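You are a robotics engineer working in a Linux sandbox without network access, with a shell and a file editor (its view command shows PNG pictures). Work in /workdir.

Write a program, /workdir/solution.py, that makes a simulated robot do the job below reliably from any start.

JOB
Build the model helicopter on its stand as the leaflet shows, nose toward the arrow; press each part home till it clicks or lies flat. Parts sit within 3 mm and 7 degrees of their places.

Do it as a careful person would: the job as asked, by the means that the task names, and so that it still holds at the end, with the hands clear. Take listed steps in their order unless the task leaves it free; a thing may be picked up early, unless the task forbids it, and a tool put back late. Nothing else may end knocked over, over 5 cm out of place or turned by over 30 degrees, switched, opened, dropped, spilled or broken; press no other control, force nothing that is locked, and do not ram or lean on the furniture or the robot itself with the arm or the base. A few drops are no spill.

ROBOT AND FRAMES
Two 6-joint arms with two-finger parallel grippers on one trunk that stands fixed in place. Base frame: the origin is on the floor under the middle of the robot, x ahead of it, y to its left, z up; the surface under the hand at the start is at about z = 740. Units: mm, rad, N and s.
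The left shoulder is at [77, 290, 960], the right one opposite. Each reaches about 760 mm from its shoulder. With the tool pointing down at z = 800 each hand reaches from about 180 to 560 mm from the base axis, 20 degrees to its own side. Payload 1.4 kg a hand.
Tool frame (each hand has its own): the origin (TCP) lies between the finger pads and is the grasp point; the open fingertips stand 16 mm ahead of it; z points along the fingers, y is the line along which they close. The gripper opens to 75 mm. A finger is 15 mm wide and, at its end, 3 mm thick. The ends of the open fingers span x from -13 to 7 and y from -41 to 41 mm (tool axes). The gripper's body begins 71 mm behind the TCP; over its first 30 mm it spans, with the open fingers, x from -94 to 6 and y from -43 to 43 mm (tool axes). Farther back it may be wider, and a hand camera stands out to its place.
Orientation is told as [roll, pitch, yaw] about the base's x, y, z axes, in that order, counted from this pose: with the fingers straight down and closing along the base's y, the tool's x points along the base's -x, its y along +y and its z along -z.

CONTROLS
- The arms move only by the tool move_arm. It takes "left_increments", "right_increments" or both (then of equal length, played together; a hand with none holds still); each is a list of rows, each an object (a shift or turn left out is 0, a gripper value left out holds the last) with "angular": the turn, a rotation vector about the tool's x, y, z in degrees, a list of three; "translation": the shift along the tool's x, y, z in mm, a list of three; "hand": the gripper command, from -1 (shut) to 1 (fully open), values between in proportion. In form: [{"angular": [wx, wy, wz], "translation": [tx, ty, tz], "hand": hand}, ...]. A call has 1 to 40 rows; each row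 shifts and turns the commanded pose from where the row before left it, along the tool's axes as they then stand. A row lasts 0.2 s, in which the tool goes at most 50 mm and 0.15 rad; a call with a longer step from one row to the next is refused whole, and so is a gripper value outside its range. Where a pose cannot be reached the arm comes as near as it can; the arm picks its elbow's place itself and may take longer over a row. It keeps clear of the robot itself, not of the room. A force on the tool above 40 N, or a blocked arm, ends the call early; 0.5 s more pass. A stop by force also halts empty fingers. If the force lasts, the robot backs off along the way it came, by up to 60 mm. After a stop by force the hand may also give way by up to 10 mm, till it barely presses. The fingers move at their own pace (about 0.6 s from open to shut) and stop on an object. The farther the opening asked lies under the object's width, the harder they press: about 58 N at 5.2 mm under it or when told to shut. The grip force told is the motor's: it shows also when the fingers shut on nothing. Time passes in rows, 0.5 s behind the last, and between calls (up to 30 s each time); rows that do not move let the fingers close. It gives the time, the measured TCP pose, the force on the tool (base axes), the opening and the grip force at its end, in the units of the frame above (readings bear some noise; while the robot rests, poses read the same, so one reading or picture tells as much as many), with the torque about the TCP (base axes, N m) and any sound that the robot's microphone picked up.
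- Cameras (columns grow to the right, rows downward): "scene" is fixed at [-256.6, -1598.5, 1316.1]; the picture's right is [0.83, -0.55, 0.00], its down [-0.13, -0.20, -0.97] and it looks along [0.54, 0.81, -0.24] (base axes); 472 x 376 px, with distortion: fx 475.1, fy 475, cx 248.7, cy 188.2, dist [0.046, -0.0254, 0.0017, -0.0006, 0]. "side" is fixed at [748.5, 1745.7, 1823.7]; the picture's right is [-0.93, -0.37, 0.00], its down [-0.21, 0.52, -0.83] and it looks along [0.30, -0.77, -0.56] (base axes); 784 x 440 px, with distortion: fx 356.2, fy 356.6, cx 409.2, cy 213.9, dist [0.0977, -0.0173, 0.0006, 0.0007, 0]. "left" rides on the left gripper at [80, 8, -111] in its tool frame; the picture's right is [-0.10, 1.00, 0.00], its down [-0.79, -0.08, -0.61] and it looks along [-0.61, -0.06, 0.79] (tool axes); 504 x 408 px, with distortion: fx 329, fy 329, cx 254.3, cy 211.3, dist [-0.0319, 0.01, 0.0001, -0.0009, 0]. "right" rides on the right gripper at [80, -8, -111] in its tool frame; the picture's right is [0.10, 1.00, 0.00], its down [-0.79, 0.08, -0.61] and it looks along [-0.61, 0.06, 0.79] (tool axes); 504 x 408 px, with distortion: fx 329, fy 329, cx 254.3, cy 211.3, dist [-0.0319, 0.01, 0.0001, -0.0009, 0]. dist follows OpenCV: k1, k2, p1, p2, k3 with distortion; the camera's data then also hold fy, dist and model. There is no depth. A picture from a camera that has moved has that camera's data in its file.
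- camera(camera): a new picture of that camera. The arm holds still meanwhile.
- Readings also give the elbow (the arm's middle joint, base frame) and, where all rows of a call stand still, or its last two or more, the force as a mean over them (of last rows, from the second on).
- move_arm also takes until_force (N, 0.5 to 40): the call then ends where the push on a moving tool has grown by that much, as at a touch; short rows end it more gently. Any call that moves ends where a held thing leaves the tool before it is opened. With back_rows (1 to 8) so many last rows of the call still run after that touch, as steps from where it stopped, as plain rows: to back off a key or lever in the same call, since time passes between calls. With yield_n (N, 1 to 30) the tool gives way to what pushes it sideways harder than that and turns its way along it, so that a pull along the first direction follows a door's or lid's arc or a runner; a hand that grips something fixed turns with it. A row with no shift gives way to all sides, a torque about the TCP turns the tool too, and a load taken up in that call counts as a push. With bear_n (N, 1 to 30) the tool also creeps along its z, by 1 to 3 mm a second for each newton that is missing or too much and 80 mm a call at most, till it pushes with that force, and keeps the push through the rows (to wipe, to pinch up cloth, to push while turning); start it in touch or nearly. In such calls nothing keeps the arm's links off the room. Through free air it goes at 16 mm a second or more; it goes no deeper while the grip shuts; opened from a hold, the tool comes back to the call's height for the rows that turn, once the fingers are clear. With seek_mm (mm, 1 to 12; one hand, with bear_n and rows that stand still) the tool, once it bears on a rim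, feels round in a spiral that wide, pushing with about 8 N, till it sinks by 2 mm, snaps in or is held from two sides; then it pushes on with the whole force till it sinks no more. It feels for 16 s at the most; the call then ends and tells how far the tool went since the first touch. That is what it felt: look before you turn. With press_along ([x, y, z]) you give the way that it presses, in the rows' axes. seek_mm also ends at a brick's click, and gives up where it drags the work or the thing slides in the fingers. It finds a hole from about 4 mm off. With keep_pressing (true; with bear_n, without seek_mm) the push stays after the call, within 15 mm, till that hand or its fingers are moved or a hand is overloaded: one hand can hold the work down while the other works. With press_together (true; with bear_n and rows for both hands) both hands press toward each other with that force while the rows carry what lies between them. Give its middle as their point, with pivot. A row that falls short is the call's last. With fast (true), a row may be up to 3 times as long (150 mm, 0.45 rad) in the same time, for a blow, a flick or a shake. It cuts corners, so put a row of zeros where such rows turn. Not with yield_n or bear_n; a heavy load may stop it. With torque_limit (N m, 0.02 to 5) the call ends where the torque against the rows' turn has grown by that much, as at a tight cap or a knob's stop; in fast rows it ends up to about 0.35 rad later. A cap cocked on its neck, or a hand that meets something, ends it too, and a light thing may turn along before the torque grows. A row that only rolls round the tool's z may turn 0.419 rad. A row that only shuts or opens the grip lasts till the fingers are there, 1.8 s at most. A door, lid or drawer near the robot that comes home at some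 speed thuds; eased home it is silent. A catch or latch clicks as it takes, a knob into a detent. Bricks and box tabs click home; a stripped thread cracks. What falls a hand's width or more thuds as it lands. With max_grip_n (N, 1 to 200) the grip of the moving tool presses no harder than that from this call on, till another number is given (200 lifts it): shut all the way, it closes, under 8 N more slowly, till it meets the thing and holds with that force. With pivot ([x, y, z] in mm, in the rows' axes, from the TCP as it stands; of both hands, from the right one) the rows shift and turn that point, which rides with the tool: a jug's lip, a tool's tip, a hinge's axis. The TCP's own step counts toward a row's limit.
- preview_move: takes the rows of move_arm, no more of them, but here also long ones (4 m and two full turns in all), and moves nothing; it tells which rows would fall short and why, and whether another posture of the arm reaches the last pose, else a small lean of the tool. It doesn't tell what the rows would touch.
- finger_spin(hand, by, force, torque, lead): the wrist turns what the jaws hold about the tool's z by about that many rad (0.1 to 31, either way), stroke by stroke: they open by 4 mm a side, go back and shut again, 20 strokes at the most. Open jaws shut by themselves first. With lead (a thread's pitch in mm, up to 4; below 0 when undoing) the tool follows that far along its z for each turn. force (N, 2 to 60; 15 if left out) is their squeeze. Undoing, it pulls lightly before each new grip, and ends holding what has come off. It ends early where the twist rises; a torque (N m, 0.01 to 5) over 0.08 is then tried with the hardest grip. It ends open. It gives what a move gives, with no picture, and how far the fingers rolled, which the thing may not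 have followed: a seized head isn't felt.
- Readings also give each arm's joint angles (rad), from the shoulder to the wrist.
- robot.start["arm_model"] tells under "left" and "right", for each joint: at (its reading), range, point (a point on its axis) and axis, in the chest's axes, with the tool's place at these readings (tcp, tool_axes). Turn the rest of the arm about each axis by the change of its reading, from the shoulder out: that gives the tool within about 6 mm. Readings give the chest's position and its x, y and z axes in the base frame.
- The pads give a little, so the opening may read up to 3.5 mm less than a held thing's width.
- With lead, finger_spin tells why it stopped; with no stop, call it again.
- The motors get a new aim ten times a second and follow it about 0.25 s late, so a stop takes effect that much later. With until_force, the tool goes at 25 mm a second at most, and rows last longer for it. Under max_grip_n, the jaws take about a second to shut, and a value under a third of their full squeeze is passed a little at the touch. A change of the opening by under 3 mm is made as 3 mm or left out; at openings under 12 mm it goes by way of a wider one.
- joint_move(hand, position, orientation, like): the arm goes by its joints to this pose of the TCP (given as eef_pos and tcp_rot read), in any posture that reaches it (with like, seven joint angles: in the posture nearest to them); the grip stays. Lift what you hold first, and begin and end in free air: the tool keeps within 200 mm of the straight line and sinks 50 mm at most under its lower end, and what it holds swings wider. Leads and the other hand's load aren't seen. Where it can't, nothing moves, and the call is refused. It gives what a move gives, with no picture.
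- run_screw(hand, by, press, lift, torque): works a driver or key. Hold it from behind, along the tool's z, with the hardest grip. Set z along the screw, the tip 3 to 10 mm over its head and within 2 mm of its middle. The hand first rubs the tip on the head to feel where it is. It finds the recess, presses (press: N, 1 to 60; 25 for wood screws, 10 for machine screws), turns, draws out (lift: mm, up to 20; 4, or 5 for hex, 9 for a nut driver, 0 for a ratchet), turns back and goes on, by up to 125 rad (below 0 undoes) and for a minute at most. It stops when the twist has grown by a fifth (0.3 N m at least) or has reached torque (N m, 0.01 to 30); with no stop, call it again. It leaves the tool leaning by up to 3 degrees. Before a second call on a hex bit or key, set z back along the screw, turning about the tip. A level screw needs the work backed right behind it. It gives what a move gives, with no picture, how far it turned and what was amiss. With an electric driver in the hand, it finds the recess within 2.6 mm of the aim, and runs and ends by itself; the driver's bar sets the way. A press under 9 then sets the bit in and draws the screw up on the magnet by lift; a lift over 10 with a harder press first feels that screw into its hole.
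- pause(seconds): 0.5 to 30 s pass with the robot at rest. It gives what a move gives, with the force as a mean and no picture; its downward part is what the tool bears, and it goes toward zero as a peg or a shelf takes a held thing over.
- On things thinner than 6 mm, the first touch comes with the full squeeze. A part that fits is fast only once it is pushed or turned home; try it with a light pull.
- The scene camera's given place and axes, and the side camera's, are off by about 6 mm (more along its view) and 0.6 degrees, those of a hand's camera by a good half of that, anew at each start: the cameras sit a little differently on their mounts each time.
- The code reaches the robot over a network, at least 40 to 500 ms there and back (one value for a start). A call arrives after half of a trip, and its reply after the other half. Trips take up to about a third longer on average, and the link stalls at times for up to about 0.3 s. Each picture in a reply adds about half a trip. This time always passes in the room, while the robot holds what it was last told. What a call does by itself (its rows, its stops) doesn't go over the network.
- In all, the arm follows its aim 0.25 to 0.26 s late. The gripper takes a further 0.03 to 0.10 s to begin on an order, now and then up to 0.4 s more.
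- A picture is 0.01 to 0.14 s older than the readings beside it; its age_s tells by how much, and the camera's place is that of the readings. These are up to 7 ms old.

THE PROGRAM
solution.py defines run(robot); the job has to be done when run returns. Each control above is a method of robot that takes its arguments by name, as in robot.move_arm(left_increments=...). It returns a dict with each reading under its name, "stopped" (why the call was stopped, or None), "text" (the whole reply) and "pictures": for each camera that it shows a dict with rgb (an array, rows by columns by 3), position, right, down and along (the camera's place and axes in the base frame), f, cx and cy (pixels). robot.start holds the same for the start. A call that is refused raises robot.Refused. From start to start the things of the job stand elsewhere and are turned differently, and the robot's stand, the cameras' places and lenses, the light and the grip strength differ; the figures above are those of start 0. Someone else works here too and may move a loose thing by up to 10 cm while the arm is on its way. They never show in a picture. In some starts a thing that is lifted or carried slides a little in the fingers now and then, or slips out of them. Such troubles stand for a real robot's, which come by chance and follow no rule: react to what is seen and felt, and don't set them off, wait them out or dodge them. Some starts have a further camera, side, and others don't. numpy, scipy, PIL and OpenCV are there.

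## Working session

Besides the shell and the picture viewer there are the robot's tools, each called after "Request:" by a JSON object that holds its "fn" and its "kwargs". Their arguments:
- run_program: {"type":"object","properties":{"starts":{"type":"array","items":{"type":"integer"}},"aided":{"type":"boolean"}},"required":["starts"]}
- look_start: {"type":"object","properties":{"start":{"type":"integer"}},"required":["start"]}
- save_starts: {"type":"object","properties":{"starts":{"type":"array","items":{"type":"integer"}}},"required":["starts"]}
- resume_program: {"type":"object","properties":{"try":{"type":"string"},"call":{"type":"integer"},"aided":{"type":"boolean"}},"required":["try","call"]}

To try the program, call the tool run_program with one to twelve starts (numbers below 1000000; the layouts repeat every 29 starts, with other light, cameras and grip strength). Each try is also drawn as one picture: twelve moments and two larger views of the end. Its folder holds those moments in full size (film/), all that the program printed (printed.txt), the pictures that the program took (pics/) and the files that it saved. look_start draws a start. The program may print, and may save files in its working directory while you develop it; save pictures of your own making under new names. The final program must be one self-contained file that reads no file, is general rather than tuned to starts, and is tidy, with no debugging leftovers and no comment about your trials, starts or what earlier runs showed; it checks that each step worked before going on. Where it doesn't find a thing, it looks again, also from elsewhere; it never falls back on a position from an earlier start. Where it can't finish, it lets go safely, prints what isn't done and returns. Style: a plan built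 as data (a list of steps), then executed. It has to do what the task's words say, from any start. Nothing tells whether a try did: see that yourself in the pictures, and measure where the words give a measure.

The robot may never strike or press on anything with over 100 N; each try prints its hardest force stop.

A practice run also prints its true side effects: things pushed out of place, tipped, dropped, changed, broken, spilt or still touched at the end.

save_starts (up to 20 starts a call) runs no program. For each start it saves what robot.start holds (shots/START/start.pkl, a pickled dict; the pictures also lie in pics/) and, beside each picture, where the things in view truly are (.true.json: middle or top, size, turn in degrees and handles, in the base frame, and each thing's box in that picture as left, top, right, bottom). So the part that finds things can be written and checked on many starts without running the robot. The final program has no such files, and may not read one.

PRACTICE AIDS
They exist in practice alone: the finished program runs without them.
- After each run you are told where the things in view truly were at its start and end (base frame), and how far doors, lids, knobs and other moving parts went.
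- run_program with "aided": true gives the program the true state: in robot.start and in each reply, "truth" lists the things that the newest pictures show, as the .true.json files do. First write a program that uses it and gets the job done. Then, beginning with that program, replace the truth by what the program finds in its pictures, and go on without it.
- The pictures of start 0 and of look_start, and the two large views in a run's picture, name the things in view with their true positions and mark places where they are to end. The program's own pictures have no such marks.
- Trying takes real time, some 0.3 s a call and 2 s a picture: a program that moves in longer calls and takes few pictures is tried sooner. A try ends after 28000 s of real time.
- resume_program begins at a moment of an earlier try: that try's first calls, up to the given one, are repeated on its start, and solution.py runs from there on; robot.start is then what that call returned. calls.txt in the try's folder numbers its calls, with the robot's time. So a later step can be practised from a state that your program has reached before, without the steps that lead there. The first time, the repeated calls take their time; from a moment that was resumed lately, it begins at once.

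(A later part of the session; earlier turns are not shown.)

```bash
cd /workdir && cat src/k_job.py
```

```text
from j_fitting import *
# ---------------------------------------------------------------- looking round

# Tool poses from which the left hand overlooks its half of the table: x, y, z, heading and lean; the right one mirrors them.
OVERLOOKS = [(240, 130, 980, 0, 0), (390, 110, 970, 0, 0), (490, 110, 950, -10, 12), (435, 375, 950, 10, 18),
             (390, 430, 970, 0, 0), (240, 440, 980, 0, 0)]
PATCHES = [(330, 100), (510, 100), (690, 100), (690, 340), (510, 380), (330, 380)]
SEARCH_ORDER = [[FRAME], [GEAR], [CANOPY], [UPPER_ROTOR], [LOWER_ROTOR], [BLOCK, BLOCK_WITH_SHAFT], [SHAFT], [TAIL],
                [BATTERY], [FLYBAR], [MOTOR], [MOTOR], [RECEIVER], [SWASHPLATE], [SPACER]]


def most_unlike(postures, first, count):
    """So many postures that differ as much as they can, beginning at a share of the list."""
    chosen = postures[int(first * len(postures)):][:1]
    while len(chosen) < min(count, len(postures)):
        chosen.append(max(postures, key=lambda q: norm(np.array(chosen) - q).min()))
    return chosen


class Scout:
    """Moves the hands' cameras about to find things."""

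    def __init__(self, robot):
        self.world, self.dice = World(), np.random.default_rng(0)
        self.cal, self.sight = self.world.cal, Sight(self.world)
        self.hands = {side: Hand(robot, side, self.world) for side in SIDE}

    def use(self, side):
        """One hand at work, with the other out of its way."""
        for hand in self.hands.values():
            if hand.side != side:
                hand.park()
        return self.hands[side]

    def sides(self):
        """The two sides, first that of the hand which is at work."""
        return sorted(SIDE, key=lambda side: self.hands[side].parked)

    def visit(self, hand, postures, openings=repeat(75)):
        """Pictures from those of these postures that the hand can get to."""
        for q, opening in zip(postures, openings):
            if hand.gap(q, opening) > 12:
                try:
                    self.use(hand.side).travel(self.cal.tool(hand.side, q), opening)
                except Trouble:
                    log("cannot visit")  # DEV
                    continue
                yield hand.picture()

    def overlook(self, hand, places):
        s = SIDE[hand.side]
        tools = [pose(rz(s * heading * DEG) @ ry(-lean * DEG) @ FINGERS_DOWN, (x, s * y, z)) for x, y, z, heading, lean in places]
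        return list(self.visit(hand, map(hand.posture, tools)))

    def viewpoints(self, hand, point, distances):
        """Postures from which the hand's camera has a point in plain view, the steepest views first."""
        mount, toward = self.cal.mount(hand.side), point - shoulder(hand.side)
        sight = mount[:3, :3] @ (0, -0.25, 0.97)
        tools = []
        for lean, heading, distance in product((-10, -25, 5, -40, 20, 35, 50), np.arange(-100, 101, 20), distances):
            R = rz(np.arctan2(toward[1], toward[0]) + heading * DEG) @ ry(-lean * DEG) @ FINGERS_DOWN
            tools.append(pose(R, point - R @ (mount[:3, 3] + distance * sight)))
        tools = np.array(tools)
        points = hull_points(tools, 75.0)
        good = points[..., 2].min(1) > self.world.safe_height - 5
        good &= self.world.crowding(points) + self.world.strain(hand.side, tools) < 1.2
        return [q for q in self.cal.reading(hand.side, tools[good])[0] if hand.gap(q, 75) > 20]

    def circle(self, hand, point, distances=(200, 260)):
        """Two pictures of a point from different sides."""
        postures = self.viewpoints(hand, point, distances)
        return self.visit(hand, most_unlike(postures[:len(postures) // 2 + 2], self.dice.random(), 2))

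    def views(self, hand, point):
        """A picture from where the hand is, then others of a point, as far as they are asked for."""
        yield hand.picture()
        yield from self.circle(hand, point)

    def calibrate(self, hand):
        """Looks at the stand from many sides, and at the fingers at several openings."""
        postures = self.viewpoints(hand, self.world.stand.T[:3, 3], (260, 320))
        if len(postures) < 15:
            postures += self.viewpoints(hand, self.world.stand.T[:3, 3], (370, 420))
        for picture in self.visit(hand, sorted(most_unlike(postures, 0.3, 6), key=lambda q: q[5]), (75, 50, 26, 12, 50, 75)):
            self.sight.learn_mount(picture)
            self.sight.measure(picture, self.world.stand)

    def survey(self):
        """Finds the stand, learns the arms' errors on it, and finds the parts."""
        pictures = []
        for hand in self.hands.values():
            own = self.overlook(hand, OVERLOOKS[::-1])
            hand.table = table_colour([picture.rgb for picture in own])
            for picture in own:
                picture.table = hand.table
            self.sight.learn_mount(own[0])
            if not self.world.stand:
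                self.sight.find_model(own)
            pictures += own
        if not self.world.stand and not self.look_round(self.sight.find_model):
            raise Trouble("the stand is nowhere to be seen")
        self.sight.map_ground(pictures, 115)
        for side in self.sides():
            self.calibrate(self.hands[side])
        for kinds in SEARCH_ORDER:
            if kinds != [SHAFT] or not self.world.loose(SHAFT):
                self.sight.find(kinds, pictures)
        self.sight.map_ground(pictures, 35)
        self.world.safe_height = TABLE + 65

    def look_round(self, finds):
        """Looks over the whole table, then at each patch of it, till a search of the pictures succeeds."""
        pictures = []
        for side in self.sides():
            pictures += self.overlook(self.hands[side], OVERLOOKS)
            if finds(pictures):
                return True
        return any(finds(list(self.circle(self.hands[side], np.array([x, SIDE[side] * y, TABLE]), (260, 320))))
                   for side, (x, y) in product(self.sides(), PATCHES))

    def look_near(self, hand, kind, point):
        """Looks for a part near a point, from ever more sides; gives it if it is found."""
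        pictures = []
        for picture in self.views(hand, np.r_[point[:2], TABLE]):
            pictures.append(picture)
            found = self.sight.find([kind], pictures, point, 130, tumbled=True, least=0.55 - 0.1 * len(pictures))
            if found:
                return found

    def confirm(self, hand, part):
        """Where the hand sees a loose part, or None if that is not near its place; then it is looked for nearby."""
        before = part.T
        for picture in self.views(hand, move(before, part.kind.shape.middle)):
            if self.sight.shows(picture, part):
                break
            log("hidden")  # DEV
        seen = self.sight.locate(picture, part)
        if seen is not None and part.kind.alike(before, seen):
            return part.kind.nearest(seen, before)
        log("not there")  # DEV
        self.world.things.remove(part)
        found = self.sight.find([part.kind], [picture], before[:3, 3], 130, tumbled=True)
        if found and part.kind.alike(before, found.T):
            self.world.things[-1] = part
            return part.kind.nearest(found.T, before)
        self.world.illusions.append(part)
        if not found:
            self.look_near(hand, part.kind, before[:3, 3])


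# ---------------------------------------------------------------- the job

class Builder(Scout):
    """Carries out the steps of the plan."""

    def __init__(self, robot):
        super().__init__(robot)
        self.early_moves_left, self.refits_left = dict.fromkeys(PLAN, 4), dict.fromkeys(PLAN, 2)
        self.sought_in_vain, self.unchecked = set(), []

    def holder(self):
        return next((hand for hand in self.hands.values() if hand.held), None)

    def approach(self, side, part, tool):
        """Goes over a tool pose at a part, looking from high and then from low; gives how its place is to be corrected, or None."""
        hand, before, above = self.use(side), part.T, backed(tool, HOVER)
        for place in hand.stages(above):
            hand.travel(place, hand.widest(above) or 25)
            seen = self.confirm(hand, part)
            if seen is None:
                return None
        if norm(hand.miss(above)) > 15:
            hand.travel(above, hand.widest(above) or 25)
        return seen @ inv(before)

    def push(self, part, push):
        hand, correction = self.hands[push.side], self.approach(push.side, part, push.tool)
        if correction is not None:
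            hand.open(0)
            if hand.reach(correction @ push.tool):
                hand.line(correction @ push.end, 4, until_force=12)
            log("pushed", hand.miss(correction @ push.end), hand.stopped)  # DEV
            hand.retreat()
            self.world.things.remove(part)
            self.look_near(hand, part.kind, push.after[:3, 3])

    def take(self, step, part, pick):
        hand, correction = self.hands[pick.side], self.approach(pick.side, part, pick.tool)
        if correction is None:
            return
        pick.tool, pick.part = correction @ pick.tool, correction @ pick.part
        hand.open(pick.opening)
        if hand.reach(pick.tool):
            hand.shut()
            log("shut", hand.miss(pick.tool), "width", hand.opening, pick.width, hand.force)  # DEV
            hand.held = self.sight.measure_grip(hand.picture(), step, part, pick)
        if hand.held:
            self.world.things.remove(part)
            hand.line(lifted(hand.T, max(HOVER, part.sunk + 18)))
        else:
            log("missed", hand.miss(pick.tool), hand.opening, hand.force)  # DEV
            self.world.mishaps.append((part.kind, pick.grip))
            self.world.illusions.append(part)
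            mistaken = pick.width < hand.opening < pick.opening - 3 and not part.sunk
            hand.open(pick.opening)
            hand.retreat()
            if mistaken:
                self.world.things.remove(part)
                self.look_near(hand, part.kind, part.T[:3, 3])
            else:
                self.confirm(hand, part)

    def carry(self, hand, T):
        """Brings the held part to a tool pose; gives a picture from there if the part still sits about as it did."""
        held, before = hand.held, hand.held.grip
        for _ in range(2):
            pictures = []
            for goal in (hand.beside(T), T):
                self.use(hand.side).travel(goal)
                pictures.append(hand.picture())
            if hand.opening < held.width - 4.5:
                raise Dropped("the fingers are empty")
            quality = self.sight.follow_grip(pictures[1].shared_with(pictures[0]), held)
            if quality > 0.45:
                break
        if hand.opening < 0.3 and not quality:
            raise Dropped("the fingers are empty")
        change = held.kind.offset(inv(before), inv(held.grip))
        return pictures[1] if norm(change[:3]) < 6 * DEG and norm(change[3:]) < 5 else None

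    def leave(self, pick):
        """Puts the held part down on the table."""
        hand = self.hands[pick.side]
        if self.carry(hand, lifted(pick.tool, 20)):
            self.set_down(hand, pick.part, pick.station.T, pick.opening - pick.width)

    def set_down(self, hand, T, rest, margin):
        """Lowers the held part to a pose on the table and lets go; it is then looked for where it should come to rest."""
        held, part, tool = hand.held, Thing(hand.held.kind, rest), T @ hand.held.grip
        hand.line(lifted(tool, 9))
        hand.lower(tool, -9)
        hand.relax()
        log("set down", hand.miss(tool), hand.stopped, hand.force)  # DEV
        hand.release(margin)
        self.world.things.append(part)
        hand.retreat()
        if self.confirm(hand, part) is None:
            self.world.mishaps.append((held.kind, held.planned))

    def put_back(self):
        """Puts the held part down where it was taken from."""
        hand = self.holder()
        held = hand.held
        self.world.mishaps.append((held.kind, held.planned))
        self.use(hand.side).travel(lifted(held.origin @ held.grip, HOVER + 10))
        self.set_down(hand, held.origin, held.origin, TAKE_MARGIN)

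    def seat(self, step, pick):
        """Makes one try at putting the held part into its seat; after three, it has to be taken anew."""
        hand, world = self.hands[pick.side], self.world
        held, picture = hand.held, self.carry(hand, lifted(pick.tool, step.entry + 12))
        if not picture:
            return
        model = self.sight.fit_model(picture)
        if model.quality < GOOD_FIT and not held.stand_checked:
            log("stand?")  # DEV
            held.stand_checked = True
            self.look_round(self.sight.find_model)
            return
        seat = step.kind.nearest(self.sight.spot(picture, model, world.fitted_part(step.host)) @ step.seat, pick.part)
        if norm((seat - pick.part)[:3, 3]) > 10 and norm((seat - world.seat(step))[:3, 3]) < 8:
            return
        fitting = Fitting(hand, step, seat)
        with suppress(Dropped):
            if not fitting.complete(reach=2.5 + held.tries):
                fitting.withdraw()
                held.tries += 1
                self.unchecked = [part for part in world.fitted if part.kind is step.covers and fitting.pressed]
                if held.tries == 3 or self.unchecked:
                    world.mishaps.append((step.kind, held.planned))
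                    held.fits = False
                return
            if step.host is STAND:
                self.make_room(hand)
        hand.release(LEAVE_MARGIN)
        hand.retreat()
        part = world.build(step)
        if not (step.clicks and world.clicks > fitting.clicks):
            self.inspect(part)

    def make_room(self, hand):
        """Slides a stand that is too near to the robot a little away, by the part that has just clicked into it."""
        stand, place, before = self.world.stand, self.world.roomier_place(), hand.T
        if place is not None:
            hand.drag(place @ inv(stand.T) @ before)
            slide = stand.freedom().T @ untwist(inv(stand.T) @ hand.T @ inv(before) @ stand.T)
            log("dragged", slide / (DEG, 1, 1), hand.force)  # DEV
            self.world.set_stand(Thing(STAND, stand.T @ twist(stand.freedom() @ slide)))
            for thing in self.world.things:
                thing.later = None

    def misplacement(self, part, rise):
        """How far a fitted part is off its place, up to some height, by the first picture that shows it; None if none does."""
        pictures = self.views(self.hands[self.sides()[0]], move(part.T, part.kind.shape.middle))
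        offsets = (self.sight.misplacement(picture, part, rise) for picture in pictures)
        return next((offset for offset in offsets if offset is not None), None)

    def inspect(self, part):
        """Looks at a fitted part that has not clicked; one that is missing or sits badly counts as loose again."""
        world, step, offset = self.world, part.step, self.misplacement(part, part.step.entry)
        if offset is None:
            log("missing")  # DEV
            world.unbuild(part)
        elif (step.clicks or offset[5] > 3.5 or norm(offset[:3]) > 5.5 * DEG) and self.refits_left[step]:
            log("refit")  # DEV
            self.refits_left[step] -= 1
            world.unbuild(part)
            world.things.append(Thing(step.kind, part.T @ twist(offset), sunk=max(1, step.entry - offset[5])))

    def take_stock(self):
        """Checks fitted parts that may have been disturbed, and looks for parts that are lost."""
        world = self.world
        while self.unchecked:
            self.inspect(self.unchecked.pop())
        for kind in world.missing():
            needed_now = kind is world.todo()[0].kind and not world.loose(kind)
            if needed_now or kind not in self.sought_in_vain:
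                log("search", kind.name)  # DEV
                if not self.look_round(lambda pictures: self.sight.find([kind], pictures, tumbled=True)):
                    self.sought_in_vain.add(kind)
                    if needed_now:
                        raise Trouble("the %s is nowhere to be seen" % kind.name)

    def early_moves(self):
        """The later steps' parts that the growing model would shut in, each with the cost and the moves that fetch it in time."""
        world, todo = self.world, self.world.todo()
        for i, step in enumerate(todo[1:], 1):
            if not self.early_moves_left[step] or any(other.kind is step.kind for other in todo[i + 1:]):
                continue
            for part in world.loose(step.kind):
                if part.later is None:
                    part.later = Planner(world.after(todo[:i], part), step, part).solve()[0]
                if part.later > 15:
                    cost, moves = Planner(world, step, part).solve()
                    if cost < part.later - 1.5 and (cost < 17 or i == 1
                                                    or cost < Planner(world.after(todo[:1], part), step, part).solve()[0] - 0.3):
                        yield cost, moves, step, part

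    def next_moves(self):
        """What to do next: a step, its loose part if none is held, and the moves that bring that to its seat."""
        if self.holder():
            held = self.holder().held
            return held.step, None, Planner(self.world, held.step, held=held).solve()[1]
        self.take_stock()
        step, ways = self.world.todo()[0], list(self.early_moves())
        ways = ways or [(*Planner(self.world, step, part).solve(), step, part) for part in self.world.loose(step.kind)]
        _, moves, chosen, part = min(ways, key=lambda way: way[0])
        self.early_moves_left[chosen] -= chosen is not step
        return chosen, part, moves

    def act(self, step, part, moves):
        """Makes the first of the moves."""
        log("==", step.kind.name, describe(moves))  # DEV
        if not moves and not part:
            self.put_back()
        elif not moves:
            self.world.things.remove(part)
            self.world.illusions.append(part)
            raise Trouble("no way was found to bring the %s to its place" % step.kind.name)
        elif isinstance(moves[0], Push):
            self.push(part, moves[0])
        elif part:
            self.take(step, part, moves[0])
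        elif moves[0].station.seat:
            self.seat(step, moves[0])
        else:
            self.leave(moves[0])

    def do(self, step):
        """Works till the step's part is home."""
        troubles = 0
        for _ in range(40):
            if step in self.world.done():
                return
            checkpoint(self)  # DEV
            try:
                self.act(*self.next_moves())
            except Dropped:
                log("DROPPED")  # DEV
                hand = self.holder()
                held, hand.held = hand.held, None
                self.look_near(hand, held.kind, (hand.T @ inv(held.grip))[:3, 3])
            except Trouble as trouble:
                log("TROUBLE", trouble)  # DEV
                troubles += 1
                if troubles > 4:
                    raise
        raise Trouble("the %s would not go into its place" % step.kind.name)

    def swing(self, rotor):
        swing = Swing(self.world, rotor)
        log("== swing", rotor.kind.name, rotor.turn / DEG, swing.cost)  # DEV
        if np.isinf(swing.cost):
            raise Trouble("no way was found to turn the %s" % rotor.kind.name)
        hand = self.use(swing.side)
        hand.travel(backed(rotor.T @ swing.arc[0], HOVER), swing.OPENING)
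        picture = hand.picture()
        tools = self.sight.spot(picture, self.sight.fit_model(picture), rotor) @ swing.arc
        if hand.reach(tools[0]):
            hand.open(swing.width + 5)
            hand.follow([hand.posture(T) for T in tools[1:]], 5)
            hand.home_in(tools[-1], 1.2, 3)
            log("swung", hand.miss(tools[-1]), hand.force)  # DEV
            hand.open(swing.OPENING)
            rotor.place = rotor.place @ swing.arc[-1] @ inv(swing.arc[0])
        hand.retreat()

    def align_rotors(self):
        """Spins rotors that have been brushed round on the shaft back to their places; the lower one takes the upper along."""
        if self.world.todo(): return  # DEV
        rotors = [self.world.fitted_part(kind) for kind in ROTORS]
        for _ in range(10):
            checkpoint(self)  # DEV
            for rotor in rotors:
                offset = self.misplacement(rotor, 0)
                rotor.place = rotor.place if offset is None else rotor.place @ pose(rz(offset[2]))
            log("rotors", np.array([rotor.turn / DEG for rotor in rotors]))  # DEV
            astray = [rotor for rotor in rotors if abs(rotor.turn) > 3.5 * DEG]
            if not astray:
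                return
            try:
                self.swing(astray[0])
            except Trouble as trouble:
                print("While turning a rotor:", trouble)

    def stand_clear(self):
        """Puts down what is still held and parks both hands."""
        for action in [self.put_back] * bool(self.holder()) + [self.hands[side].park for side in self.sides()]:
            try:
                action()
            except (Trouble, Dropped) as trouble:
                print("While standing clear:", trouble)

    def undone(self):
        """What is still to be done, in words."""
        loose = self.world.clicks < sum(step.clicks for step in self.world.done())
        return (["fit the " + step.kind.name for step in self.world.todo()] + ["press home a part that has not clicked"] * loose
                + ["turn the %s to its place" % part.kind.name for part in self.world.fitted if abs(part.turn) > 7 * DEG])


def describe(moves):  # DEV
    lean = lambda T: '%+d' % (np.degrees(np.arccos(min(1, -T[2, 2]))) * (-1 if T[2, 0] > 0 else 1)) + ('/t%d' % np.degrees(np.arcsin(T[2, 1])) if abs(T[2, 1]) > .05 else '')  # DEV
    return ' '.join('PUSH:' + a.side[0] + lean(a.tool) + '@%d' % norm((a.end - a.tool)[:3, 3]) if isinstance(a, Push) else a.side[0] + lean(a.tool) + ('s%d' % (a.skew / DEG) if a.skew else '') + 'w%d' % a.width for a in moves)  # DEV


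def run(robot):
    robot, Builder = Counter(robot), begin  # DEV
    builder = Builder(robot)
    try:
        builder.survey()
        for step in PLAN:
            if PLAN.index(step) >= STEPS: break  # DEV
            builder.do(step)
        builder.align_rotors()
    except Trouble as trouble:
        print("Stopped:", trouble)
    except Exception:  # DEV
        import traceback; traceback.print_exc(file=__import__("sys").stdout)  # DEV
    builder.stand_clear()
    print("Not done: " + "; ".join(builder.undone()) if builder.undone() else "The helicopter is built.")
    finish()  # DEV
```

```bash
cd /workdir && cat src/e_calibration.py src/f_world.py src/z_dev.py
```

```text
from d_vision import *
# ---------------------------------------------------------------- where the hands truly are

# The errors of an arm: six joint offsets, six sags under its weight, twists of its foot and of its camera.
USUAL_ERRORS = np.r_[np.zeros(6), 0, 0.5, 0.3, 0.85, -0.55, np.zeros(13)] * DEG
ERROR_DOUBT = np.r_[np.full(6, 1.8 * DEG), np.full(6, 0.25 * DEG), np.full(3, 0.5 * DEG), 1.5, 1.5, 3,
                    np.full(3, 0.35 * DEG), 2.5, 2.5, 4.5]
PICTURE_DOUBT = spread(0.12, 0.45)


class Landmark:
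    """A thing at rest on the table, for as long as it stays where it is."""

    def __init__(self, T):
        self.T, self.column = T, None

    def freedom(self):
        """Its own twists for a turn about the vertical and for shifts along x and y."""
        R = self.T[:3, :3]
        return np.array([np.r_[R[2], 0, 0, 0], np.r_[0, 0, 0, R[0]], np.r_[0, 0, 0, R[1]]]).T


class Calibration:
    """The errors of both arms and their cameras, solved together with the landmarks' places."""

    def __init__(self):
        self.errors = dict.fromkeys(SIDE, USUAL_ERRORS)
        self.columns = {side: 24 * i + np.arange(24) for i, side in enumerate(SIDE)}
        self.cov, self.landmarks, self.sightings = np.diag(np.tile(ERROR_DOUBT, 2) ** 2), [], []

    def mount(self, side):
        return CAMERA_MOUNT[side] @ twist(self.errors[side][18:])

    def foot(self, side):
        return shift(*shoulder(side)) @ twist(self.errors[side][12:18]) @ shift(*-shoulder(side))

    def slack(self, side, q):
        return self.errors[side][:6] + self.errors[side][6:12] * weight_on_joints(q)

    def tool(self, side, q):
        return self.foot(side) @ forward(side, q + self.slack(side, q))

    def camera(self, picture):
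        return self.tool(picture.side, picture.q) @ self.mount(picture.side)

    def reading(self, side, T):
        """The joint readings at which the tool truly has the pose T, and how far they are inside the limits."""
        q, room = backward(side, inv(self.foot(side)) @ T)
        q = q - self.slack(side, q - self.slack(side, q))
        return q, np.minimum(room, np.minimum(q - JOINT_LOW, JOINT_HIGH - q).min(-1))

    def predict(self, side, q, landmark):
        """The pose in the camera's frame of a landmark (None: the fingers), and its derivatives."""
        J, k = np.zeros((6, len(self.cov))), self.columns[side]
        seen = inv(self.mount(side))
        if landmark:
            T, points, axes = chain(side, q + self.slack(side, q))
            local = inv(self.foot(side)) @ landmark.T
            seen, back = seen @ inv(T) @ local, -adjoint(inv(local))
            joints = back @ np.c_[axes, np.cross(points, axes)].T
            J[:, k[:18]] = np.c_[joints, joints * weight_on_joints(q), back @ adjoint(shift(*shoulder(side)))]
            if landmark.column:
                J[:, landmark.column:landmark.column + 3] = landmark.freedom()
        J[:, k[18:]] = -adjoint(inv(seen))
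        return seen, J

    def expect(self, picture, landmark):
        """The pose that this picture should show, with its covariance."""
        seen, J = self.predict(picture.side, picture.q, landmark)
        return seen, J @ self.cov @ J.T + carry(inv(seen), PICTURE_DOUBT) * (1 if landmark else 0.1)

    def add(self, picture, landmark, fit):
        if landmark and not landmark.column:
            landmark.column = len(self.cov)
            self.landmarks.append(landmark)
            self.cov = np.pad(self.cov, (0, 3))
            self.cov[-3:, -3:] = np.diag([0.1, 5, 5]) ** 2
        cov = fit.own_cov + carry(inv(fit.own), PICTURE_DOUBT) * bool(landmark)
        self.sightings.append((picture.side, picture.q, landmark, inv(fit.own), cov))

    def solve(self, rounds=2):
        """Gauss-Newton steps in which sightings that disagree count less."""
        prior = np.r_[np.tile(ERROR_DOUBT, 2) ** -2, np.tile([1, 1e-4, 1e-4], len(self.landmarks))]
        for _ in range(rounds):
            H, g = np.diag(prior), np.zeros(len(prior))
            g[:48] = prior[:48] * np.concatenate([self.errors[side] - USUAL_ERRORS for side in SIDE])
            for side, q, landmark, back, cov in self.sightings:
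                seen, J = self.predict(side, q, landmark)
                miss = untwist(back @ seen)
                discord = miss @ np.linalg.solve(cov + J @ self.cov @ J.T, miss)
                trust = np.linalg.solve(cov, J).T * (discord < 300) / (1 + discord / 15)
                H += trust @ J
                g += trust @ miss
            self.cov = np.linalg.inv(H)
            step = -self.cov @ g
            self.errors = {side: self.errors[side] + step[k] for side, k in self.columns.items()}
            for mark in self.landmarks:
                mark.T = mark.T @ twist(mark.freedom() @ step[mark.column:mark.column + 3])
from e_calibration import *
# ---------------------------------------------------------------- what is on the table

CELL = 5.0
GRID = np.stack(np.meshgrid(np.arange(100, 950, CELL), np.arange(-800, 800, CELL), indexing="ij"), -1)


def on_grid(field, points):
    cells = np.clip(np.round((points[..., :2] - GRID[0, 0]) / CELL).astype(int), 0, np.array(field.shape) - 1)
    return field[cells[..., 0], cells[..., 1]]


def body_cost(points):
    """The cost of sets of points for being near the robot's chest plate, or its mast and shoulders."""
    depths = [np.minimum(front - points[..., 0], top - points[..., 2]).max(-1) for front, top in ((185, 885), (115, 1010))]
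    return (np.maximum(0, np.maximum(*depths)) / 6) ** 2


def cramp(stand):
    """How much too near to the robot the finished model, or a hand at one of its seats, comes at this pose of the stand."""
    nearest_seat = min((stand @ place_on_stand(step))[0, 3] for step in PLAN)
    return max(0, 335 - nearest_seat, 205 - move(stand, model_after(tuple(PLAN)).shape.vertices)[:, 0].min())


class Thing(Landmark):
    """A thing at rest; sunk: how deep it sits in or on another; later: the cost of fetching it when its turn comes."""

    def __init__(self, kind, T, sunk=0.0):
        super().__init__(T)
        self.kind, self.sunk, self.later = kind, sunk, None


class Fitted:
    """A part of the model, which goes where the stand goes."""

    def __init__(self, step, stand):
        self.step, self.kind, self.place, self.stand = step, step.kind, place_on_stand(step), stand

    @property
    def T(self):
        return self.stand.T @ self.place

    @property
    def turn(self):
        """How far it is known to have spun away from its place."""
        return self.kind.offset(place_on_stand(self.step), self.place)[2]


class World:
    """The things in view, the model as far as it is built, and the ground that other things take up.

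    It also remembers grips that failed, tool poses that a hand could not get to, and things that were not really there.
    """

    def __init__(self):
        self.cal, self.things, self.stand, self.fitted = Calibration(), [], None, []
        self.room, self.safe_height = np.full(GRID.shape[:2], 100.0), TABLE + 140
        self.clicks, self.mishaps, self.blocked, self.illusions = 0, [], [], []

    def model(self):
        return [self.stand] + self.fitted

    def set_stand(self, stand):
        self.things = [stand] + self.fitted + [thing for thing in self.things if thing not in self.model() + [stand]]
        self.stand, stand.kind = stand, STAND
        for part in self.fitted:
            part.stand = stand

    def seat(self, step):
        return self.stand.T @ place_on_stand(step)

    def fitted_part(self, kind):
        return next(part for part in self.model() if part.kind is kind)

    def loose(self, kind):
        return [thing for thing in self.things if thing.kind is kind and thing not in self.fitted]

    def done(self):
        return tuple(step for step in PLAN if any(part.step is step for part in self.fitted))

    def todo(self):
        return [step for step in PLAN if step not in self.done()]

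    def steps_before(self, step):
        return self.todo()[:self.todo().index(step)]

    def missing(self):
        """The kinds of which fewer parts are known than the steps still need."""
        needed = [step.kind for step in self.todo()]
        return [kind for kind in dict.fromkeys(needed) if len(self.loose(kind)) < needed.count(kind)]

    def build(self, step):
        self.fitted.append(Fitted(step, self.stand))
        self.things.append(self.fitted[-1])
        return self.fitted[-1]

    def unbuild(self, part):
        self.fitted.remove(part)
        self.things.remove(part)

    def after(self, steps, spare=None, keep=False):
        """The world as it will be after these steps, or (keep) with their parts also where they lie now."""
        later = copy(self)
        later.things, later.fitted = list(self.things), list(self.fitted)
        for step in steps:
            for used in [thing for thing in later.loose(step.kind) if thing is not spare and not keep][:1]:
                later.things.remove(used)
            later.build(step)
        return later

    def gap(self, shape, T, limit, ignore=None):
        """The gap between a shape at pose T and the things, up to a limit."""
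        for thing in self.things:
            if thing is not ignore and limit > 0:
                limit = thing.kind.shape.gap(shape, inv(thing.T) @ T, limit)
        return limit

    def crowding(self, points):
        """The cost of sets of points for being near the robot's own body, or over ground that is not bare table."""
        inside = np.maximum(0, 12 - on_grid(self.room, points).min(-1))
        return (inside / 22) ** 2 + body_cost(points)

    def strain(self, side, *tools):
        """The cost of tool poses for bringing the arm near its limits or the room, the worst of the sets given."""
        room = self.cal.reading(side, np.array(tools))[1].min(0)
        cost = np.where(room > 0.02, 2 * ramp(room, 0.3, 0) ** 2, np.inf) + self.crowding(wrist_corners(side, tools[0]))
        return cost + sum(6 * ramp(unlikeness(np.array(tools), T, 120).min(0), 1.0, 0.4)
                          for hand, T in self.blocked if hand == side)

    def roomier_place(self):
        """A place near its own to which the stand should be slid to give the model room, or None."""
        best, place = cramp(self.stand.T) - 15, None
        for ahead, turn in product((20, 29, 37), (0, -8, 8, -16, 16)):
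            T = shift(ahead, 0, 0) @ self.stand.T @ pose(rz(turn * DEG))
            cost = cramp(T) + 0.1 * ahead + 0.4 * abs(turn) + 100 * self.crowding(move(T, STAND.shape.probes))
            if cost < best and self.gap(STAND.shape, T, 15, self.stand) >= 15:
                best, place = cost, T
        return place

    def free_rests(self, kind, lies, ignore):
        """Poses at which a part could be put down with room round it: some for each rest and turn."""
        taken = self.room <= 0
        for thing in self.things:
            if thing is not ignore:
                cells = np.round((move(thing.T, thing.kind.shape.probes)[:, :2] - GRID[0, 0]) / CELL).astype(np.int32)
                taken |= cv2.fillConvexPoly(np.zeros(taken.shape, np.uint8), cv2.convexHull(cells[:, ::-1].copy()), 1) > 0
        free = ndimage.distance_transform_edt(~taken & (GRID[..., 0] > 200)) * CELL
        spots, rests = GRID[30:85:4, 70:251:4].reshape(-1, 2), []
        for rest, period in lies:
            for turn in np.arange(0, max(period, 0.01), 30 * DEG):
                outline = move(placed(0, 0, turn, rest), kind.shape.probes[::7])[:, :2]
                around = on_grid(free, spots[:, None] + outline).min(1)
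                for y in (-260, 0, 260):
                    score = np.minimum(around, 60) - norm((spots - (380, y)) * (1, 1.5)) / 7 - 1000 * (around < 18)
                    if score.max() > -100:
                        rests.append(placed(*spots[score.argmax()], turn, rest))
        return rests
from k_job import *  # DEV
STEPS, RESUME, CHECKS, CALLS = 14, None, [], [0]  # DEV
import io, base64, zlib  # DEV
class Counter:  # DEV
    def __init__(self, robot): self.r, self.start, self.Refused = robot, robot.start, robot.Refused  # DEV
    def __getattr__(self, name):  # DEV
        def call(**a):  # DEV
            CALLS[0] += 1  # DEV
            reply = getattr(self.r, name)(**a); self.truth = reply.get("truth")  # DEV
            return reply  # DEV
        return call  # DEV
def checkpoint(builder):  # DEV
    names = {id(k): n for n, k in globals().items() if isinstance(k, Kind) or n in ("Builder", "World", "Calibration", "Thing", "Landmark", "Sight", "Hand", "Held", "Fitted")}; names.update({id(s): i for i, s in enumerate(PLAN)})  # DEV
    class P(pickle.Pickler):  # DEV
        def persistent_id(self, o): return "robot" if isinstance(o, Counter) else names.get(id(o))  # DEV
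    builder.__dict__.pop("survey", None); f = io.BytesIO(); P(f).dump((builder, CALLS[0], CLOCK[0]))  # DEV
    CHECKS.append((CALLS[0], len(builder.world.fitted), bool(builder.holder()), zlib.compress(f.getvalue()))); log("CHECK", CALLS[0])  # DEV
def restore(blob, robot):  # DEV
    class U(pickle.Unpickler):  # DEV
        def persistent_load(self, n): return robot if n == "robot" else PLAN[n] if isinstance(n, int) else globals()[n]  # DEV
    return U(io.BytesIO(zlib.decompress(blob))).load()  # DEV
def begin(robot):  # DEV
    OUT[0] = open("log.txt", "w")  # DEV
    if not RESUME: return Builder(robot)  # DEV
    builder, CALLS[0], CLOCK[0] = restore(base64.b64decode(RESUME), robot); builder.survey = lambda: None  # DEV
    return upgrade(builder)  # DEV
def upgrade(b):  # DEV
    for k, v in dict(dice=np.random.default_rng(0), sought_in_vain=set(), unchecked=[]).items(): b.__dict__.setdefault(k, v)  # DEV
    b.world.__dict__.setdefault("blocked", [])  # DEV
    for p, s in zip(b.world.fitted, PLAN): p.__dict__.setdefault("step", s)  # DEV
    for h in b.hands.values(): h.__dict__.setdefault("tangled", False)  # DEV
    return b  # DEV
def finish():  # DEV
    pickle.dump((SHOTS, EVENTS, CHECKS), open("log.pkl", "wb")); print("%d MB, cpu %.0f, time %.0f, calls %d, pictures %d" % (__import__("resource").getrusage(0).ru_maxrss // 1024, time.process_time(), CLOCK[0], CALLS[0], len(SHOTS)))  # DEV
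```

```bash
cd /workdir && cat src/g_planner.py src/j_fitting.py; cat dev/plantest.py
```

```text
from f_world import *
# ---------------------------------------------------------------- planning

MOVE_COST = 4.0
TAKE_MARGIN, LEAVE_MARGIN = 11, 7
HOVER = 30.0
HULL = np.vstack([corners for corners, _ in both_fingers(FINGER + [FINGER_BASE], 0.01)] + HOUSING)
HULL_SLIDE = np.sign(HULL[:, 1]) * (HULL[:, 2] > -73) * (np.abs(HULL[:, 1]) < 40) / 2
HULL_ROOM = 1.5 + 5 * ramp(HULL[:, 2], 0, -60)
PUSH_TURNS = np.array([rz(aside * DEG) @ ry(-lean * DEG) @ rz(roll * DEG) @ FINGERS_DOWN for aside, lean, roll
                       in product(range(-100, 101, 25), range(15, 56, 5), (-105, -80, -40, 0, 40, 80, 105))])


def hull_points(tools, openings):
    """The gripper's corners in the base frame, for any number of poses and openings."""
    axes = np.float32(np.swapaxes(tools[..., :3, :], -1, -2))
    points = np.float32(HULL) @ axes[..., :3, :] + axes[..., 3:, :]
    points += np.float32(np.multiply.outer(openings, HULL_SLIDE))[..., None] * axes[..., 1:2, :]
    return points


def tightness(gap):
    return 0.25 * (5 - gap) ** 2 if gap > 1.2 else np.inf


def skews(kind, T, taking):
    """The turns, as rotation vectors, that the shutting jaws may give a resting part.

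    A rotor tips on its hub as a blade is pinched, and tips back when let go; a short part that is taken squares up.
    """
    if kind in ROTORS and T[2, 2] > 0.9:
        return np.outer((0, -24, 24, -31, 31, -38, 38), T[:3, 0]) * DEG
    if taking and kind.shape.radius < 69 and (kind.folds < ROUND or T[2, 2] < 0.9):
        return np.outer((0, -18, 18, -33, 33), UP) * DEG
    return np.zeros((1, 3))


class Station:
    """A pose at which a part is taken or left, with what each hand, grip and turn of the part costs there."""

    def __init__(self, planner, world, T, rise=HOVER, seat=False, taking=False):
        self.planner, self.world, self.T, self.rise, self.seat, self.checked = planner, world, T, rise, seat, set()
        kind, grips, parts = planner.kind, planner.grips, T @ planner.kind.turns
        turns = Rotation.from_rotvec(np.zeros((1, 3)) if seat else skews(kind, T, taking))
        R = turns.as_matrix()
        down, tilt = (np.einsum("saj,gj->gsa", R[:, 2] @ parts[:, :3, :3], grips[:, :3, axis]) for axis in (2, 1))
        usable = (planner.fits | (not seat))[:, None] & ((planner.widths[:, None] < 3) | (R[:, 2, 2] > 0.99))
        g, turn, a = np.nonzero((down < -0.15) & (np.abs(tilt) * planner.widths[:, None, None] < 8) & usable[:, None])
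        tools, skew, tipped = parts[turn] @ grips[g], turns.magnitude()[a], R[a, 2, 2] < 0.99
        middles = tools[:, :3, 3] + 8 * tools[:, :3, 2]
        tools[:, :3, :3] = R[a] @ tools[:, :3, :3]
        tools[:, :3, 3] = middles - 8 * tools[:, :3, 2] + (5 * tipped * np.sign(tools[:, 2, 1]))[:, None] * tools[:, :3, 1]
        openings = np.where(tipped, planner.widths[g] + 4, (planner.widths[g] + 16 * np.sin(skew)) / np.cos(skew))
        openings += LEAVE_MARGIN if seat else TAKE_MARGIN
        points = hull_points(tools, openings)
        low = (points[..., 2] - TABLE - HULL_ROOM).min(1)
        keep = np.flatnonzero(low > -7 * (g == len(kind.grips)) - tipped)
        self.grip, self.turn, self.skew, self.tools, self.openings = (a[keep] for a in (g, turn, skew, tools, openings.clip(0, 75)))
        lean, tilt = np.arccos(-self.tools[:, 2, 2].clip(-1, 1)), np.arcsin(self.tools[:, 2, 1])
        cost = (lean / (0.65 if seat else 1.0)) ** 2 + (tilt * planner.widths[self.grip] / 5) ** 2
        cost += seat * (6 * ramp(-self.tools[:, 2, 0], 0.26, 0.67) + body_cost(points[keep] - (22, 0, 20)))
        cost += (self.skew / 0.3) ** 2 + 1.5 * (self.skew != 0) - 2.5 * tipped[keep]
        cost += 2.2 * ramp(low[keep], 2, -7) + world.crowding(points[keep])
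        self.cost = np.array([cost + world.strain(side, self.tools, lifted(self.tools, rise), backed(self.tools, rise)) for side in SIDE])
        self.gather()

    def gather(self):
        self.best = np.full((len(SIDE), len(self.planner.grips)), np.inf)
        for best, cost in zip(self.best, self.cost):
            np.minimum.at(best, self.grip, cost)

    def overhang(self, shape, tool):
        """The cost of passing close by the model on the way down to a tool pose, and of the model blocking the view."""
        gap, hidden = 14, False
        eyes = [move(backed(tool, height), CAMERA_MOUNT["left"][:3, 3] * (1, 0, 1)) for height in (0, HOVER)]
        for T, part in product([tool] + [lifted(backed(tool, HOVER), h) for h in range(0, 151, 30)], self.world.fitted[2:]):
            sway = 10 * (part.kind in ROTORS)
            gap = part.kind.shape.gap(shape, inv(part.T) @ T, gap + sway) - sway if gap > 0 else 0
        for eye, part in product(eyes, self.world.fitted):
            hidden |= part.kind.shape.hit(move(inv(part.T), eye), (move(tool, [[0, 0, 8]]) - eye) @ part.T[:3, :3], 3)[0][0] < 1
        return 12 * ramp(gap, 14, 0) ** 2 + 2.5 * hidden

    def confirm(self, k):
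        """Adds the cost of near misses to a choice; tells whether that had been done before."""
        if k in self.checked:
            return True
        planner, tool, g = self.planner, self.tools[k], self.grip[k]
        shape = gripper(round(self.openings[k]))
        if planner.grip_is_free(g):
            part, way = self.T @ planner.kind.turns[self.turn[k]], [backed(tool, h) for h in np.arange(0, self.rise + 1, 10)]
            gap = min(planner.kind.shape.gap(shape, inv(part) @ T, 3.5) for T in way[:4]) + 1.5
            gap = max(gap, 2 * (g == len(planner.kind.grips)))
            for T in way:
                gap = self.world.gap(shape, T, gap, planner.part)
            self.cost[:, k] += tightness(gap) + (0 if self.seat else self.overhang(shape, tool))
        else:
            self.cost[:, self.grip == g] = np.inf
        self.checked.add(k)
        self.gather()
        return False


class Pick:
    """One hand's cheapest use of a grip at a station."""

    def __init__(self, station, hand, grip):
        planner, k = station.planner, np.where(station.grip == grip, station.cost[hand], np.inf).argmin()
        self.station, self.index, self.side = station, k, list(SIDE)[hand]
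        self.tool, self.opening, self.skew = station.tools[k], station.openings[k], station.skew[k]
        self.grip, self.width, self.fits = planner.grips[grip], planner.widths[grip], planner.fits[grip]
        self.part = self.tool @ inv(self.grip)


class Push:
    """A stroke with shut fingers at a part's middle that slides it from a place where it cannot be gripped to a better one."""

    def __init__(self, world, part, heading, distance):
        (behind, aside, _), shape = rz(heading).T, part.kind.shape
        middle = move(part.T, shape.middle)
        points = move(part.T, shape.probes) - middle
        inline = points[np.abs(points @ aside) < 7]
        spot, height = middle + (inline @ behind).max() * behind, middle[2] + inline[:, 2].max() - TABLE
        R = rz(heading) @ PUSH_TURNS
        overhang = np.maximum(0, R[:, :, 2] @ behind / -R[:, 2, 2])
        R, overhang = R[overhang < 1.05], overhang[overhang < 1.05]
        tools, ends = np.tile(np.eye(4), (2, len(R), 1, 1))
        for poses, back in ((tools, 7 + 0.8 * height * overhang), (ends, np.full(len(R), 2 - distance))):
            tips = spot + np.outer(back, behind)
            tips[:, 2] = TABLE + 3 + np.abs(R[:, 2, :2]) @ (5.6, 2.8)
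            poses[:, :3, :3], poses[:, :3, 3] = R, tips - 16 * R[:, :, 2]
        way, points = [shift(*-length * behind) @ part.T for length in np.linspace(0, distance, 6)], hull_points(tools, 0.0)
        cost = 2 * MOVE_COST + distance / 30 + 3 * np.arccos(-tools[:, 2, 2]) ** 2
        cost += world.crowding(np.hstack([points, hull_points(ends, 0.0)])) + 6 * sum(world.gap(shape, T, 2, part) < 2 for T in way[1:])
        cost[(points[..., 2] - TABLE < HULL_ROOM).any(1)] = np.inf
        costs = np.array([cost + world.strain(side, tools, lifted(tools, HOVER), ends) for side in SIDE])
        self.cost, self.after = np.inf, way[-1]
        for hand, k in zip(*np.unravel_index(costs.argsort(axis=None)[:60], costs.shape)):
            if costs[hand, k] >= self.cost:
                break
            gap = shape.gap(gripper(0), inv(part.T) @ tools[k], 5)
            for share in np.linspace(0, 1, 10) if gap > 1.2 else ():
                gap = world.gap(gripper(0), tools[k] + share * (ends[k] - tools[k]), gap, part)
            if costs[hand, k] + tightness(gap) < self.cost:
                self.cost, self.side, self.tool, self.end = costs[hand, k] + tightness(gap), list(SIDE)[hand], tools[k], ends[k]


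class Swing:
    """A stroke with the fingers either side of a blade that spins a fitted rotor back toward its place."""

    OPENING = 48

    def __init__(self, world, rotor):
        choices = list(product(map(blade, (80, 100, 118)), rotor.kind.turns, EITHER_WAY, range(-45, 46, 15)))
        grips = np.array([end @ pose(A, middle) @ pose(ry(lean * DEG) @ FINGERS_DOWN) @ shift(0, 0, -6)
                          for (middle, _), end, A, lean in choices])
        arcs = np.array([pose(rz(angle)) @ grips for angle in np.linspace(0, np.clip(-rotor.turn, -0.5, 0.5), 4)])
        tools, shape = rotor.T @ arcs, gripper(self.OPENING)
        cost = np.arccos(-grips[:, 2, 2].clip(-1, 1)) ** 2 + world.crowding(hull_points(tools[0], self.OPENING))
        costs = np.array([cost + world.strain(side, *tools, *backed(tools, HOVER)) for side in SIDE])
        self.cost = np.inf
        for hand, k in zip(*np.unravel_index(costs.argsort(axis=None), costs.shape)):
            if costs[hand, k] >= self.cost:
                break
            gap = rotor.kind.shape.gap(shape, grips[k], 12)
            for T, height in product(tools[:, k], (0, HOVER)):
                gap = world.gap(shape, backed(T, height), gap, rotor)
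            if costs[hand, k] + tightness(gap / 2.4) < self.cost:
                self.cost, self.side = costs[hand, k] + tightness(gap / 2.4), list(SIDE)[hand]
                self.arc, self.width = arcs[:, k], choices[k][0][1]


class Planner:
    """Finds the cheapest way of a part to its seat: straight there, or by way of one or two rests on the table.

    If other steps come first, the part has to be put down where it can be taken again after them.
    """

    def __init__(self, world, step, part=None, held=None):
        self.world, self.kind, self.part, self.held = world, step.kind, part, held
        self.first, self.free = world.steps_before(step), {}
        grips = self.kind.grips + ([(held.grip, held.width, 0, held.fits)] if held else [])
        self.grips, self.widths, self.costs, self.fits = (np.array(column) for column in zip(*grips))
        self.costs += sum(1.5 * ramp(unlikeness(self.grips, grip, 20), 0.6, 0.1)
                          for kind, grip in world.mishaps if kind is self.kind)
        later = world.after(self.first, part)
        self.goal = Station(self, later, later.seat(step), step.entry + 10, seat=True)
        self.rests, self.lies = [], 0

    def grip_is_free(self, g):
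        if g not in self.free:
            shut = gripper(round(self.widths[g]) + 2)
            self.free[g] = g == len(self.kind.grips) or self.kind.shape.gap(shut, self.grips[g], 1) > 0
        return self.free[g]

    def cheapest(self, start):
        """The cost and the picks, taking and leaving in turn, that are cheapest by what is known so far."""
        first = start.best if start else np.full_like(self.goal.best, np.inf)
        if self.held:
            first[list(SIDE).index(self.held.side), -1] = 0
        onward, layers = [self.goal.best + self.costs + MOVE_COST], []
        table = np.array([station.best for station in self.rests])
        for _ in range(2 if self.rests else 0):
            layers.append(table + (table + onward[-1]).min((1, 2), keepdims=True))
            onward.append(layers[-1].min(0) + self.costs + MOVE_COST)
        totals = first + np.array(onward)
        totals[0] += np.inf if self.first else 0
        level, hand, grip = np.unravel_index(totals.argmin(), totals.shape)
        if np.isinf(totals.min()):
            return np.inf, []
        picks = [Pick(start, hand, grip)] if start else []
        for i in reversed(range(level)):
            station = self.rests[layers[i][:, hand, grip].argmin()]
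            picks.append(Pick(station, hand, grip))
            hand, grip = np.unravel_index((station.best + onward[i]).argmin(), station.best.shape)
            picks.append(Pick(station, hand, grip))
        return totals.min(), picks + [Pick(self.goal, hand, grip)]

    def search(self, T=None):
        start = None
        if self.part:
            start = Station(self, self.world, T, taking=True)
            if np.isinf(start.best.min()):
                return np.inf, []
        while True:
            cost, picks = self.cheapest(start)
            if all([pick.station.confirm(pick.index) for pick in picks]):
                lies = self.kind.any_rests + self.kind.perches if np.isinf(cost) and self.lies else self.kind.rests
                if cost < 2 * MOVE_COST + 1 or len(lies) <= self.lies:
                    return cost, picks
                crowded = self.world.after(self.first, self.part, keep=True)
                self.rests += [Station(self, crowded, rest) for rest in crowded.free_rests(self.kind, lies[self.lies:], self.part)]
                self.lies = len(lies)

    def solve(self):
        """The least cost and its moves: picks, after a push if that helps."""
        cost, moves = self.search(self.part and self.part.T)
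        if self.part and not self.part.sunk and cost > (8 if self.kind in ROTORS else 6) * MOVE_COST:
            pushes = [Push(self.world, self.part, heading * DEG, distance) for heading, distance in product(range(0, 360, 40), (45, 80))]
            for push in sorted(pushes, key=lambda push: push.cost):
                if push.cost + MOVE_COST < cost:
                    onward, picks = self.search(push.after)
                    if push.cost + onward < cost:
                        cost, moves = push.cost + onward, [push] + picks
        return cost, moves
from i_hand import *
# ---------------------------------------------------------------- fitting a part by feel

FLEX = 0.25  # mm that the readings sink for each newton without the part moving
NUDGE = 6.0
NEARLY_HOME = 4.7


class Fitting:
    """One try at putting the held part into its seat."""

    def __init__(self, hand, step, seat):
        self.hand, self.step, self.seat, self.tool = hand, step, seat, seat @ hand.held.grip
        self.clicks, self.pressed = hand.world.clicks, False

    def offset(self):
        return (self.hand.T @ inv(self.hand.held.grip) - self.seat)[:3, 3]

    def height(self):
        return self.offset()[2] + FLEX * max(0, self.hand.force[2])

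    def astray(self):
        """Whether the part is so far off its line that it must have slipped off the rim."""
        return norm(self.offset()[:2]) > 7.5

    def state(self, tag, *a):  # DEV
        x = untwist(inv(self.seat) @ self.hand.T @ inv(self.hand.held.grip))  # DEV
        log(tag, x[:3] / DEG, self.offset(), "h", self.height(), "F", self.hand.force, *a)  # DEV

    def land(self):
        """Lowers the part till it touches, or till it is past the rim and then as far as it slides."""
        hand, entry = self.hand, self.step.entry
        for height in (8, 5):
            if hand.force[2] < TOUCH:
                hand.line(lifted(self.tool, entry + height), 3)
        hand.lower(self.tool, max(entry - 5, 0))
        self.state("land")  # DEV
        if self.height() < entry - 4.5:
            self.slide()

    def slide(self):
        """Slides the part down as far as it goes under a light push."""
        hand = self.hand
        tool = shift(*self.offset()[:2] / 2, 0) @ self.tool
        for _ in range(8):
            hand.lower(tool, -3, steer=False)
            before = self.height()
            self.state("low")  # DEV
            if before < 2 or self.astray():
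                break
            hand.lean(hand.T, -NUDGE * UP)
            if self.height() > before - 1.5:
                break
        self.state("slide")  # DEV

    def feel(self, reach):
        """Rubs the part lightly to and fro over the rim, in a star; tells whether it has dropped in."""
        hand, rim = self.hand, self.height()
        push, drag, bias = TOUCH, 0.8, np.zeros(3)
        start = np.arctan2(-self.offset()[1], -self.offset()[0])
        for leg in range(14):
            spot = reach * rz(start + leg * 160 * DEG)[:, 0]
            way = unit((spot - self.offset()) * (1, 1, 0))
            hand.lean(shift(*spot) @ lifted(self.tool, rim), drag * way + bias - push * UP)
            self.state("leg", spot[:2], "drag", drag, "push", push)  # DEV
            if self.height() < rim - 2.2:
                return True
            if self.astray():
                break
            miss = (spot - self.offset()) * (1, 1, 0)
            drag = np.clip(drag + 0.12 * miss @ way, 0, 2.5)
            bias += 0.06 * miss
            push += 0.5 * (TOUCH - hand.force[2])
        return False

    def home(self):
        if self.step.clicks:
            return self.hand.world.clicks > self.clicks
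        return -4.5 < self.height() < 2.8 and self.hand.force[2] > 3.5 and not self.astray()

    def press(self):
        """Presses harder and harder till the part is home and all due clicks are heard; again if it pops out afterwards."""
        hand, world = self.hand, self.hand.world
        self.pressed, due = True, sum(step.clicks for step in world.done() + (self.step,))
        for _ in range(3):
            hand.lean(hand.T, -NUDGE * UP)
            for force in (8, 13, 18, 23, 28, 32, 35):
                hand.bear(force)
                self.state("press %d" % force)  # DEV
                home, clicks = self.home(), world.clicks
                if home and clicks >= due or self.height() < -4.5 or hand.stopped:
                    break
            hand.relax()
            self.state("relaxed")  # DEV
            if world.clicks >= clicks:
                break
        return home

    def complete(self, reach):
        """Works the part past each rim that stops it and presses it home; tells whether it is there."""
        self.land()
        rim, entry = self.height(), self.step.entry
        if rim < min(NEARLY_HOME, 0.62 * entry):
            return self.press()
        for _ in range(3):
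            if not self.feel(reach) or self.astray():
                break
            self.slide()
            if self.height() - max(0, rim - entry) < NEARLY_HOME:
                return self.press()
        return self.height() < min(entry - 2, NEARLY_HOME + 1.5) and self.press()

    def withdraw(self):
        self.hand.relax()
        self.hand.line(lifted(self.tool, self.step.entry + 13), 6)
import sys,json,glob,time
sys.path.insert(0,'/workdir/src')
from k_job import *
np.set_printoptions(precision=1,suppress=True,linewidth=220)
K={'building stand':STAND,'flight battery':BATTERY,'swashplate':SWASHPLATE,'lower rotor':LOWER_ROTOR,'upper rotor':UPPER_ROTOR,'rotor spacer':SPACER,'landing gear':GEAR,'helicopter frame':FRAME,'main shaft':SHAFT,'tail boom':TAIL,'shaft block':BLOCK,'motor':MOTOR,'receiver':RECEIVER,'canopy':CANOPY,'flybar':FLYBAR}
def truth_pose(t,alt=0):
    k=K[t['name']];rest=k.rests[0][0]
    if k is TAIL and t['tilt']: rest=k.rests[1+alt][0]
    if k is SHAFT and not t['tilt']: rest=lifted(IN_BLOCK,TABLE)
    if k is MOTOR and not t['tilt']: rest=k.rests[1][0]
    T=placed(0,0,t['yaw']*DEG,rest);T[:2,3]+=np.array(t['centre'][:2])-move(T,k.shape.middle)[:2];return k,T
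def layout(s):
    th={}
    for f in glob.glob(f'/workdir/shots/{s}/pics/*.true.json'):
        for t in json.load(open(f))['things']: th[t['name'],tuple(t['centre'])]=t
    w=World();w.things=[Thing(*truth_pose(t,s%2)) for t in th.values() if t['name'] in K]
    w.set_stand([t for t in w.things if t.kind is STAND][0]);return w
def lean(T): return '%+d'%(np.degrees(np.arccos(-T[2,2]))*(-1 if T[2,0]>0 else 1))+('/t%d'%np.degrees(np.arcsin(T[2,1])) if abs(T[2,1])>.05 else '')
def desc(p): return ' '.join('SW:'+a.side[0]+lean(a.tool)+'@%d'%norm((a.end-a.tool)[:3,3]) if isinstance(a,Push) else a.side[0]+lean(a.tool)+('s%d'%(a.skew/DEG) if a.skew else '')+('b' if not a.fits else '') for a in p)
def do(w,part,moves):
    w.things.remove(part);T=moves[0].after if isinstance(moves[0],Push) else moves[1].station.T
    w.things.append(Thing(part.kind,T))
if __name__=='__main__':
  for s in (map(int,sys.argv[1:]) if sys.argv[1:] else range(29)):
    w=layout(s);out=[];t0=time.time();b=Builder.__new__(Builder);b.world=w;b.early_moves_left={st:4 for st in PLAN}
    for i,st in enumerate(PLAN):
        while (e:=min(b.early_moves(),key=lambda a:a[0],default=None)):
            e=(e[2],e[3],e[1]);b.early_moves_left[e[0]]-=1
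            out.append('[%d:%s %.0f %s]'%(i,e[1].kind.name[:5],e[1].later,desc(e[2])));do(w,*e[1:])
        c=w.loose(st.kind)
        if c:
            (cost,p),part=min(((Planner(w,st,x).solve(),x) for x in c),key=lambda a:a[0][0])
            if cost>(12 if st.kind not in(MOTOR,SHAFT,TAIL) else 16): out.append('%s %.0f(%s)'%(st.kind.name[:5],cost,desc(p)))
            w.things.remove(part)
        else: out.append(st.kind.name[:5]+'?')
        w.build(st)
    print(s,'%ds'%(time.time()-t0),'; '.join(out),flush=True)
```

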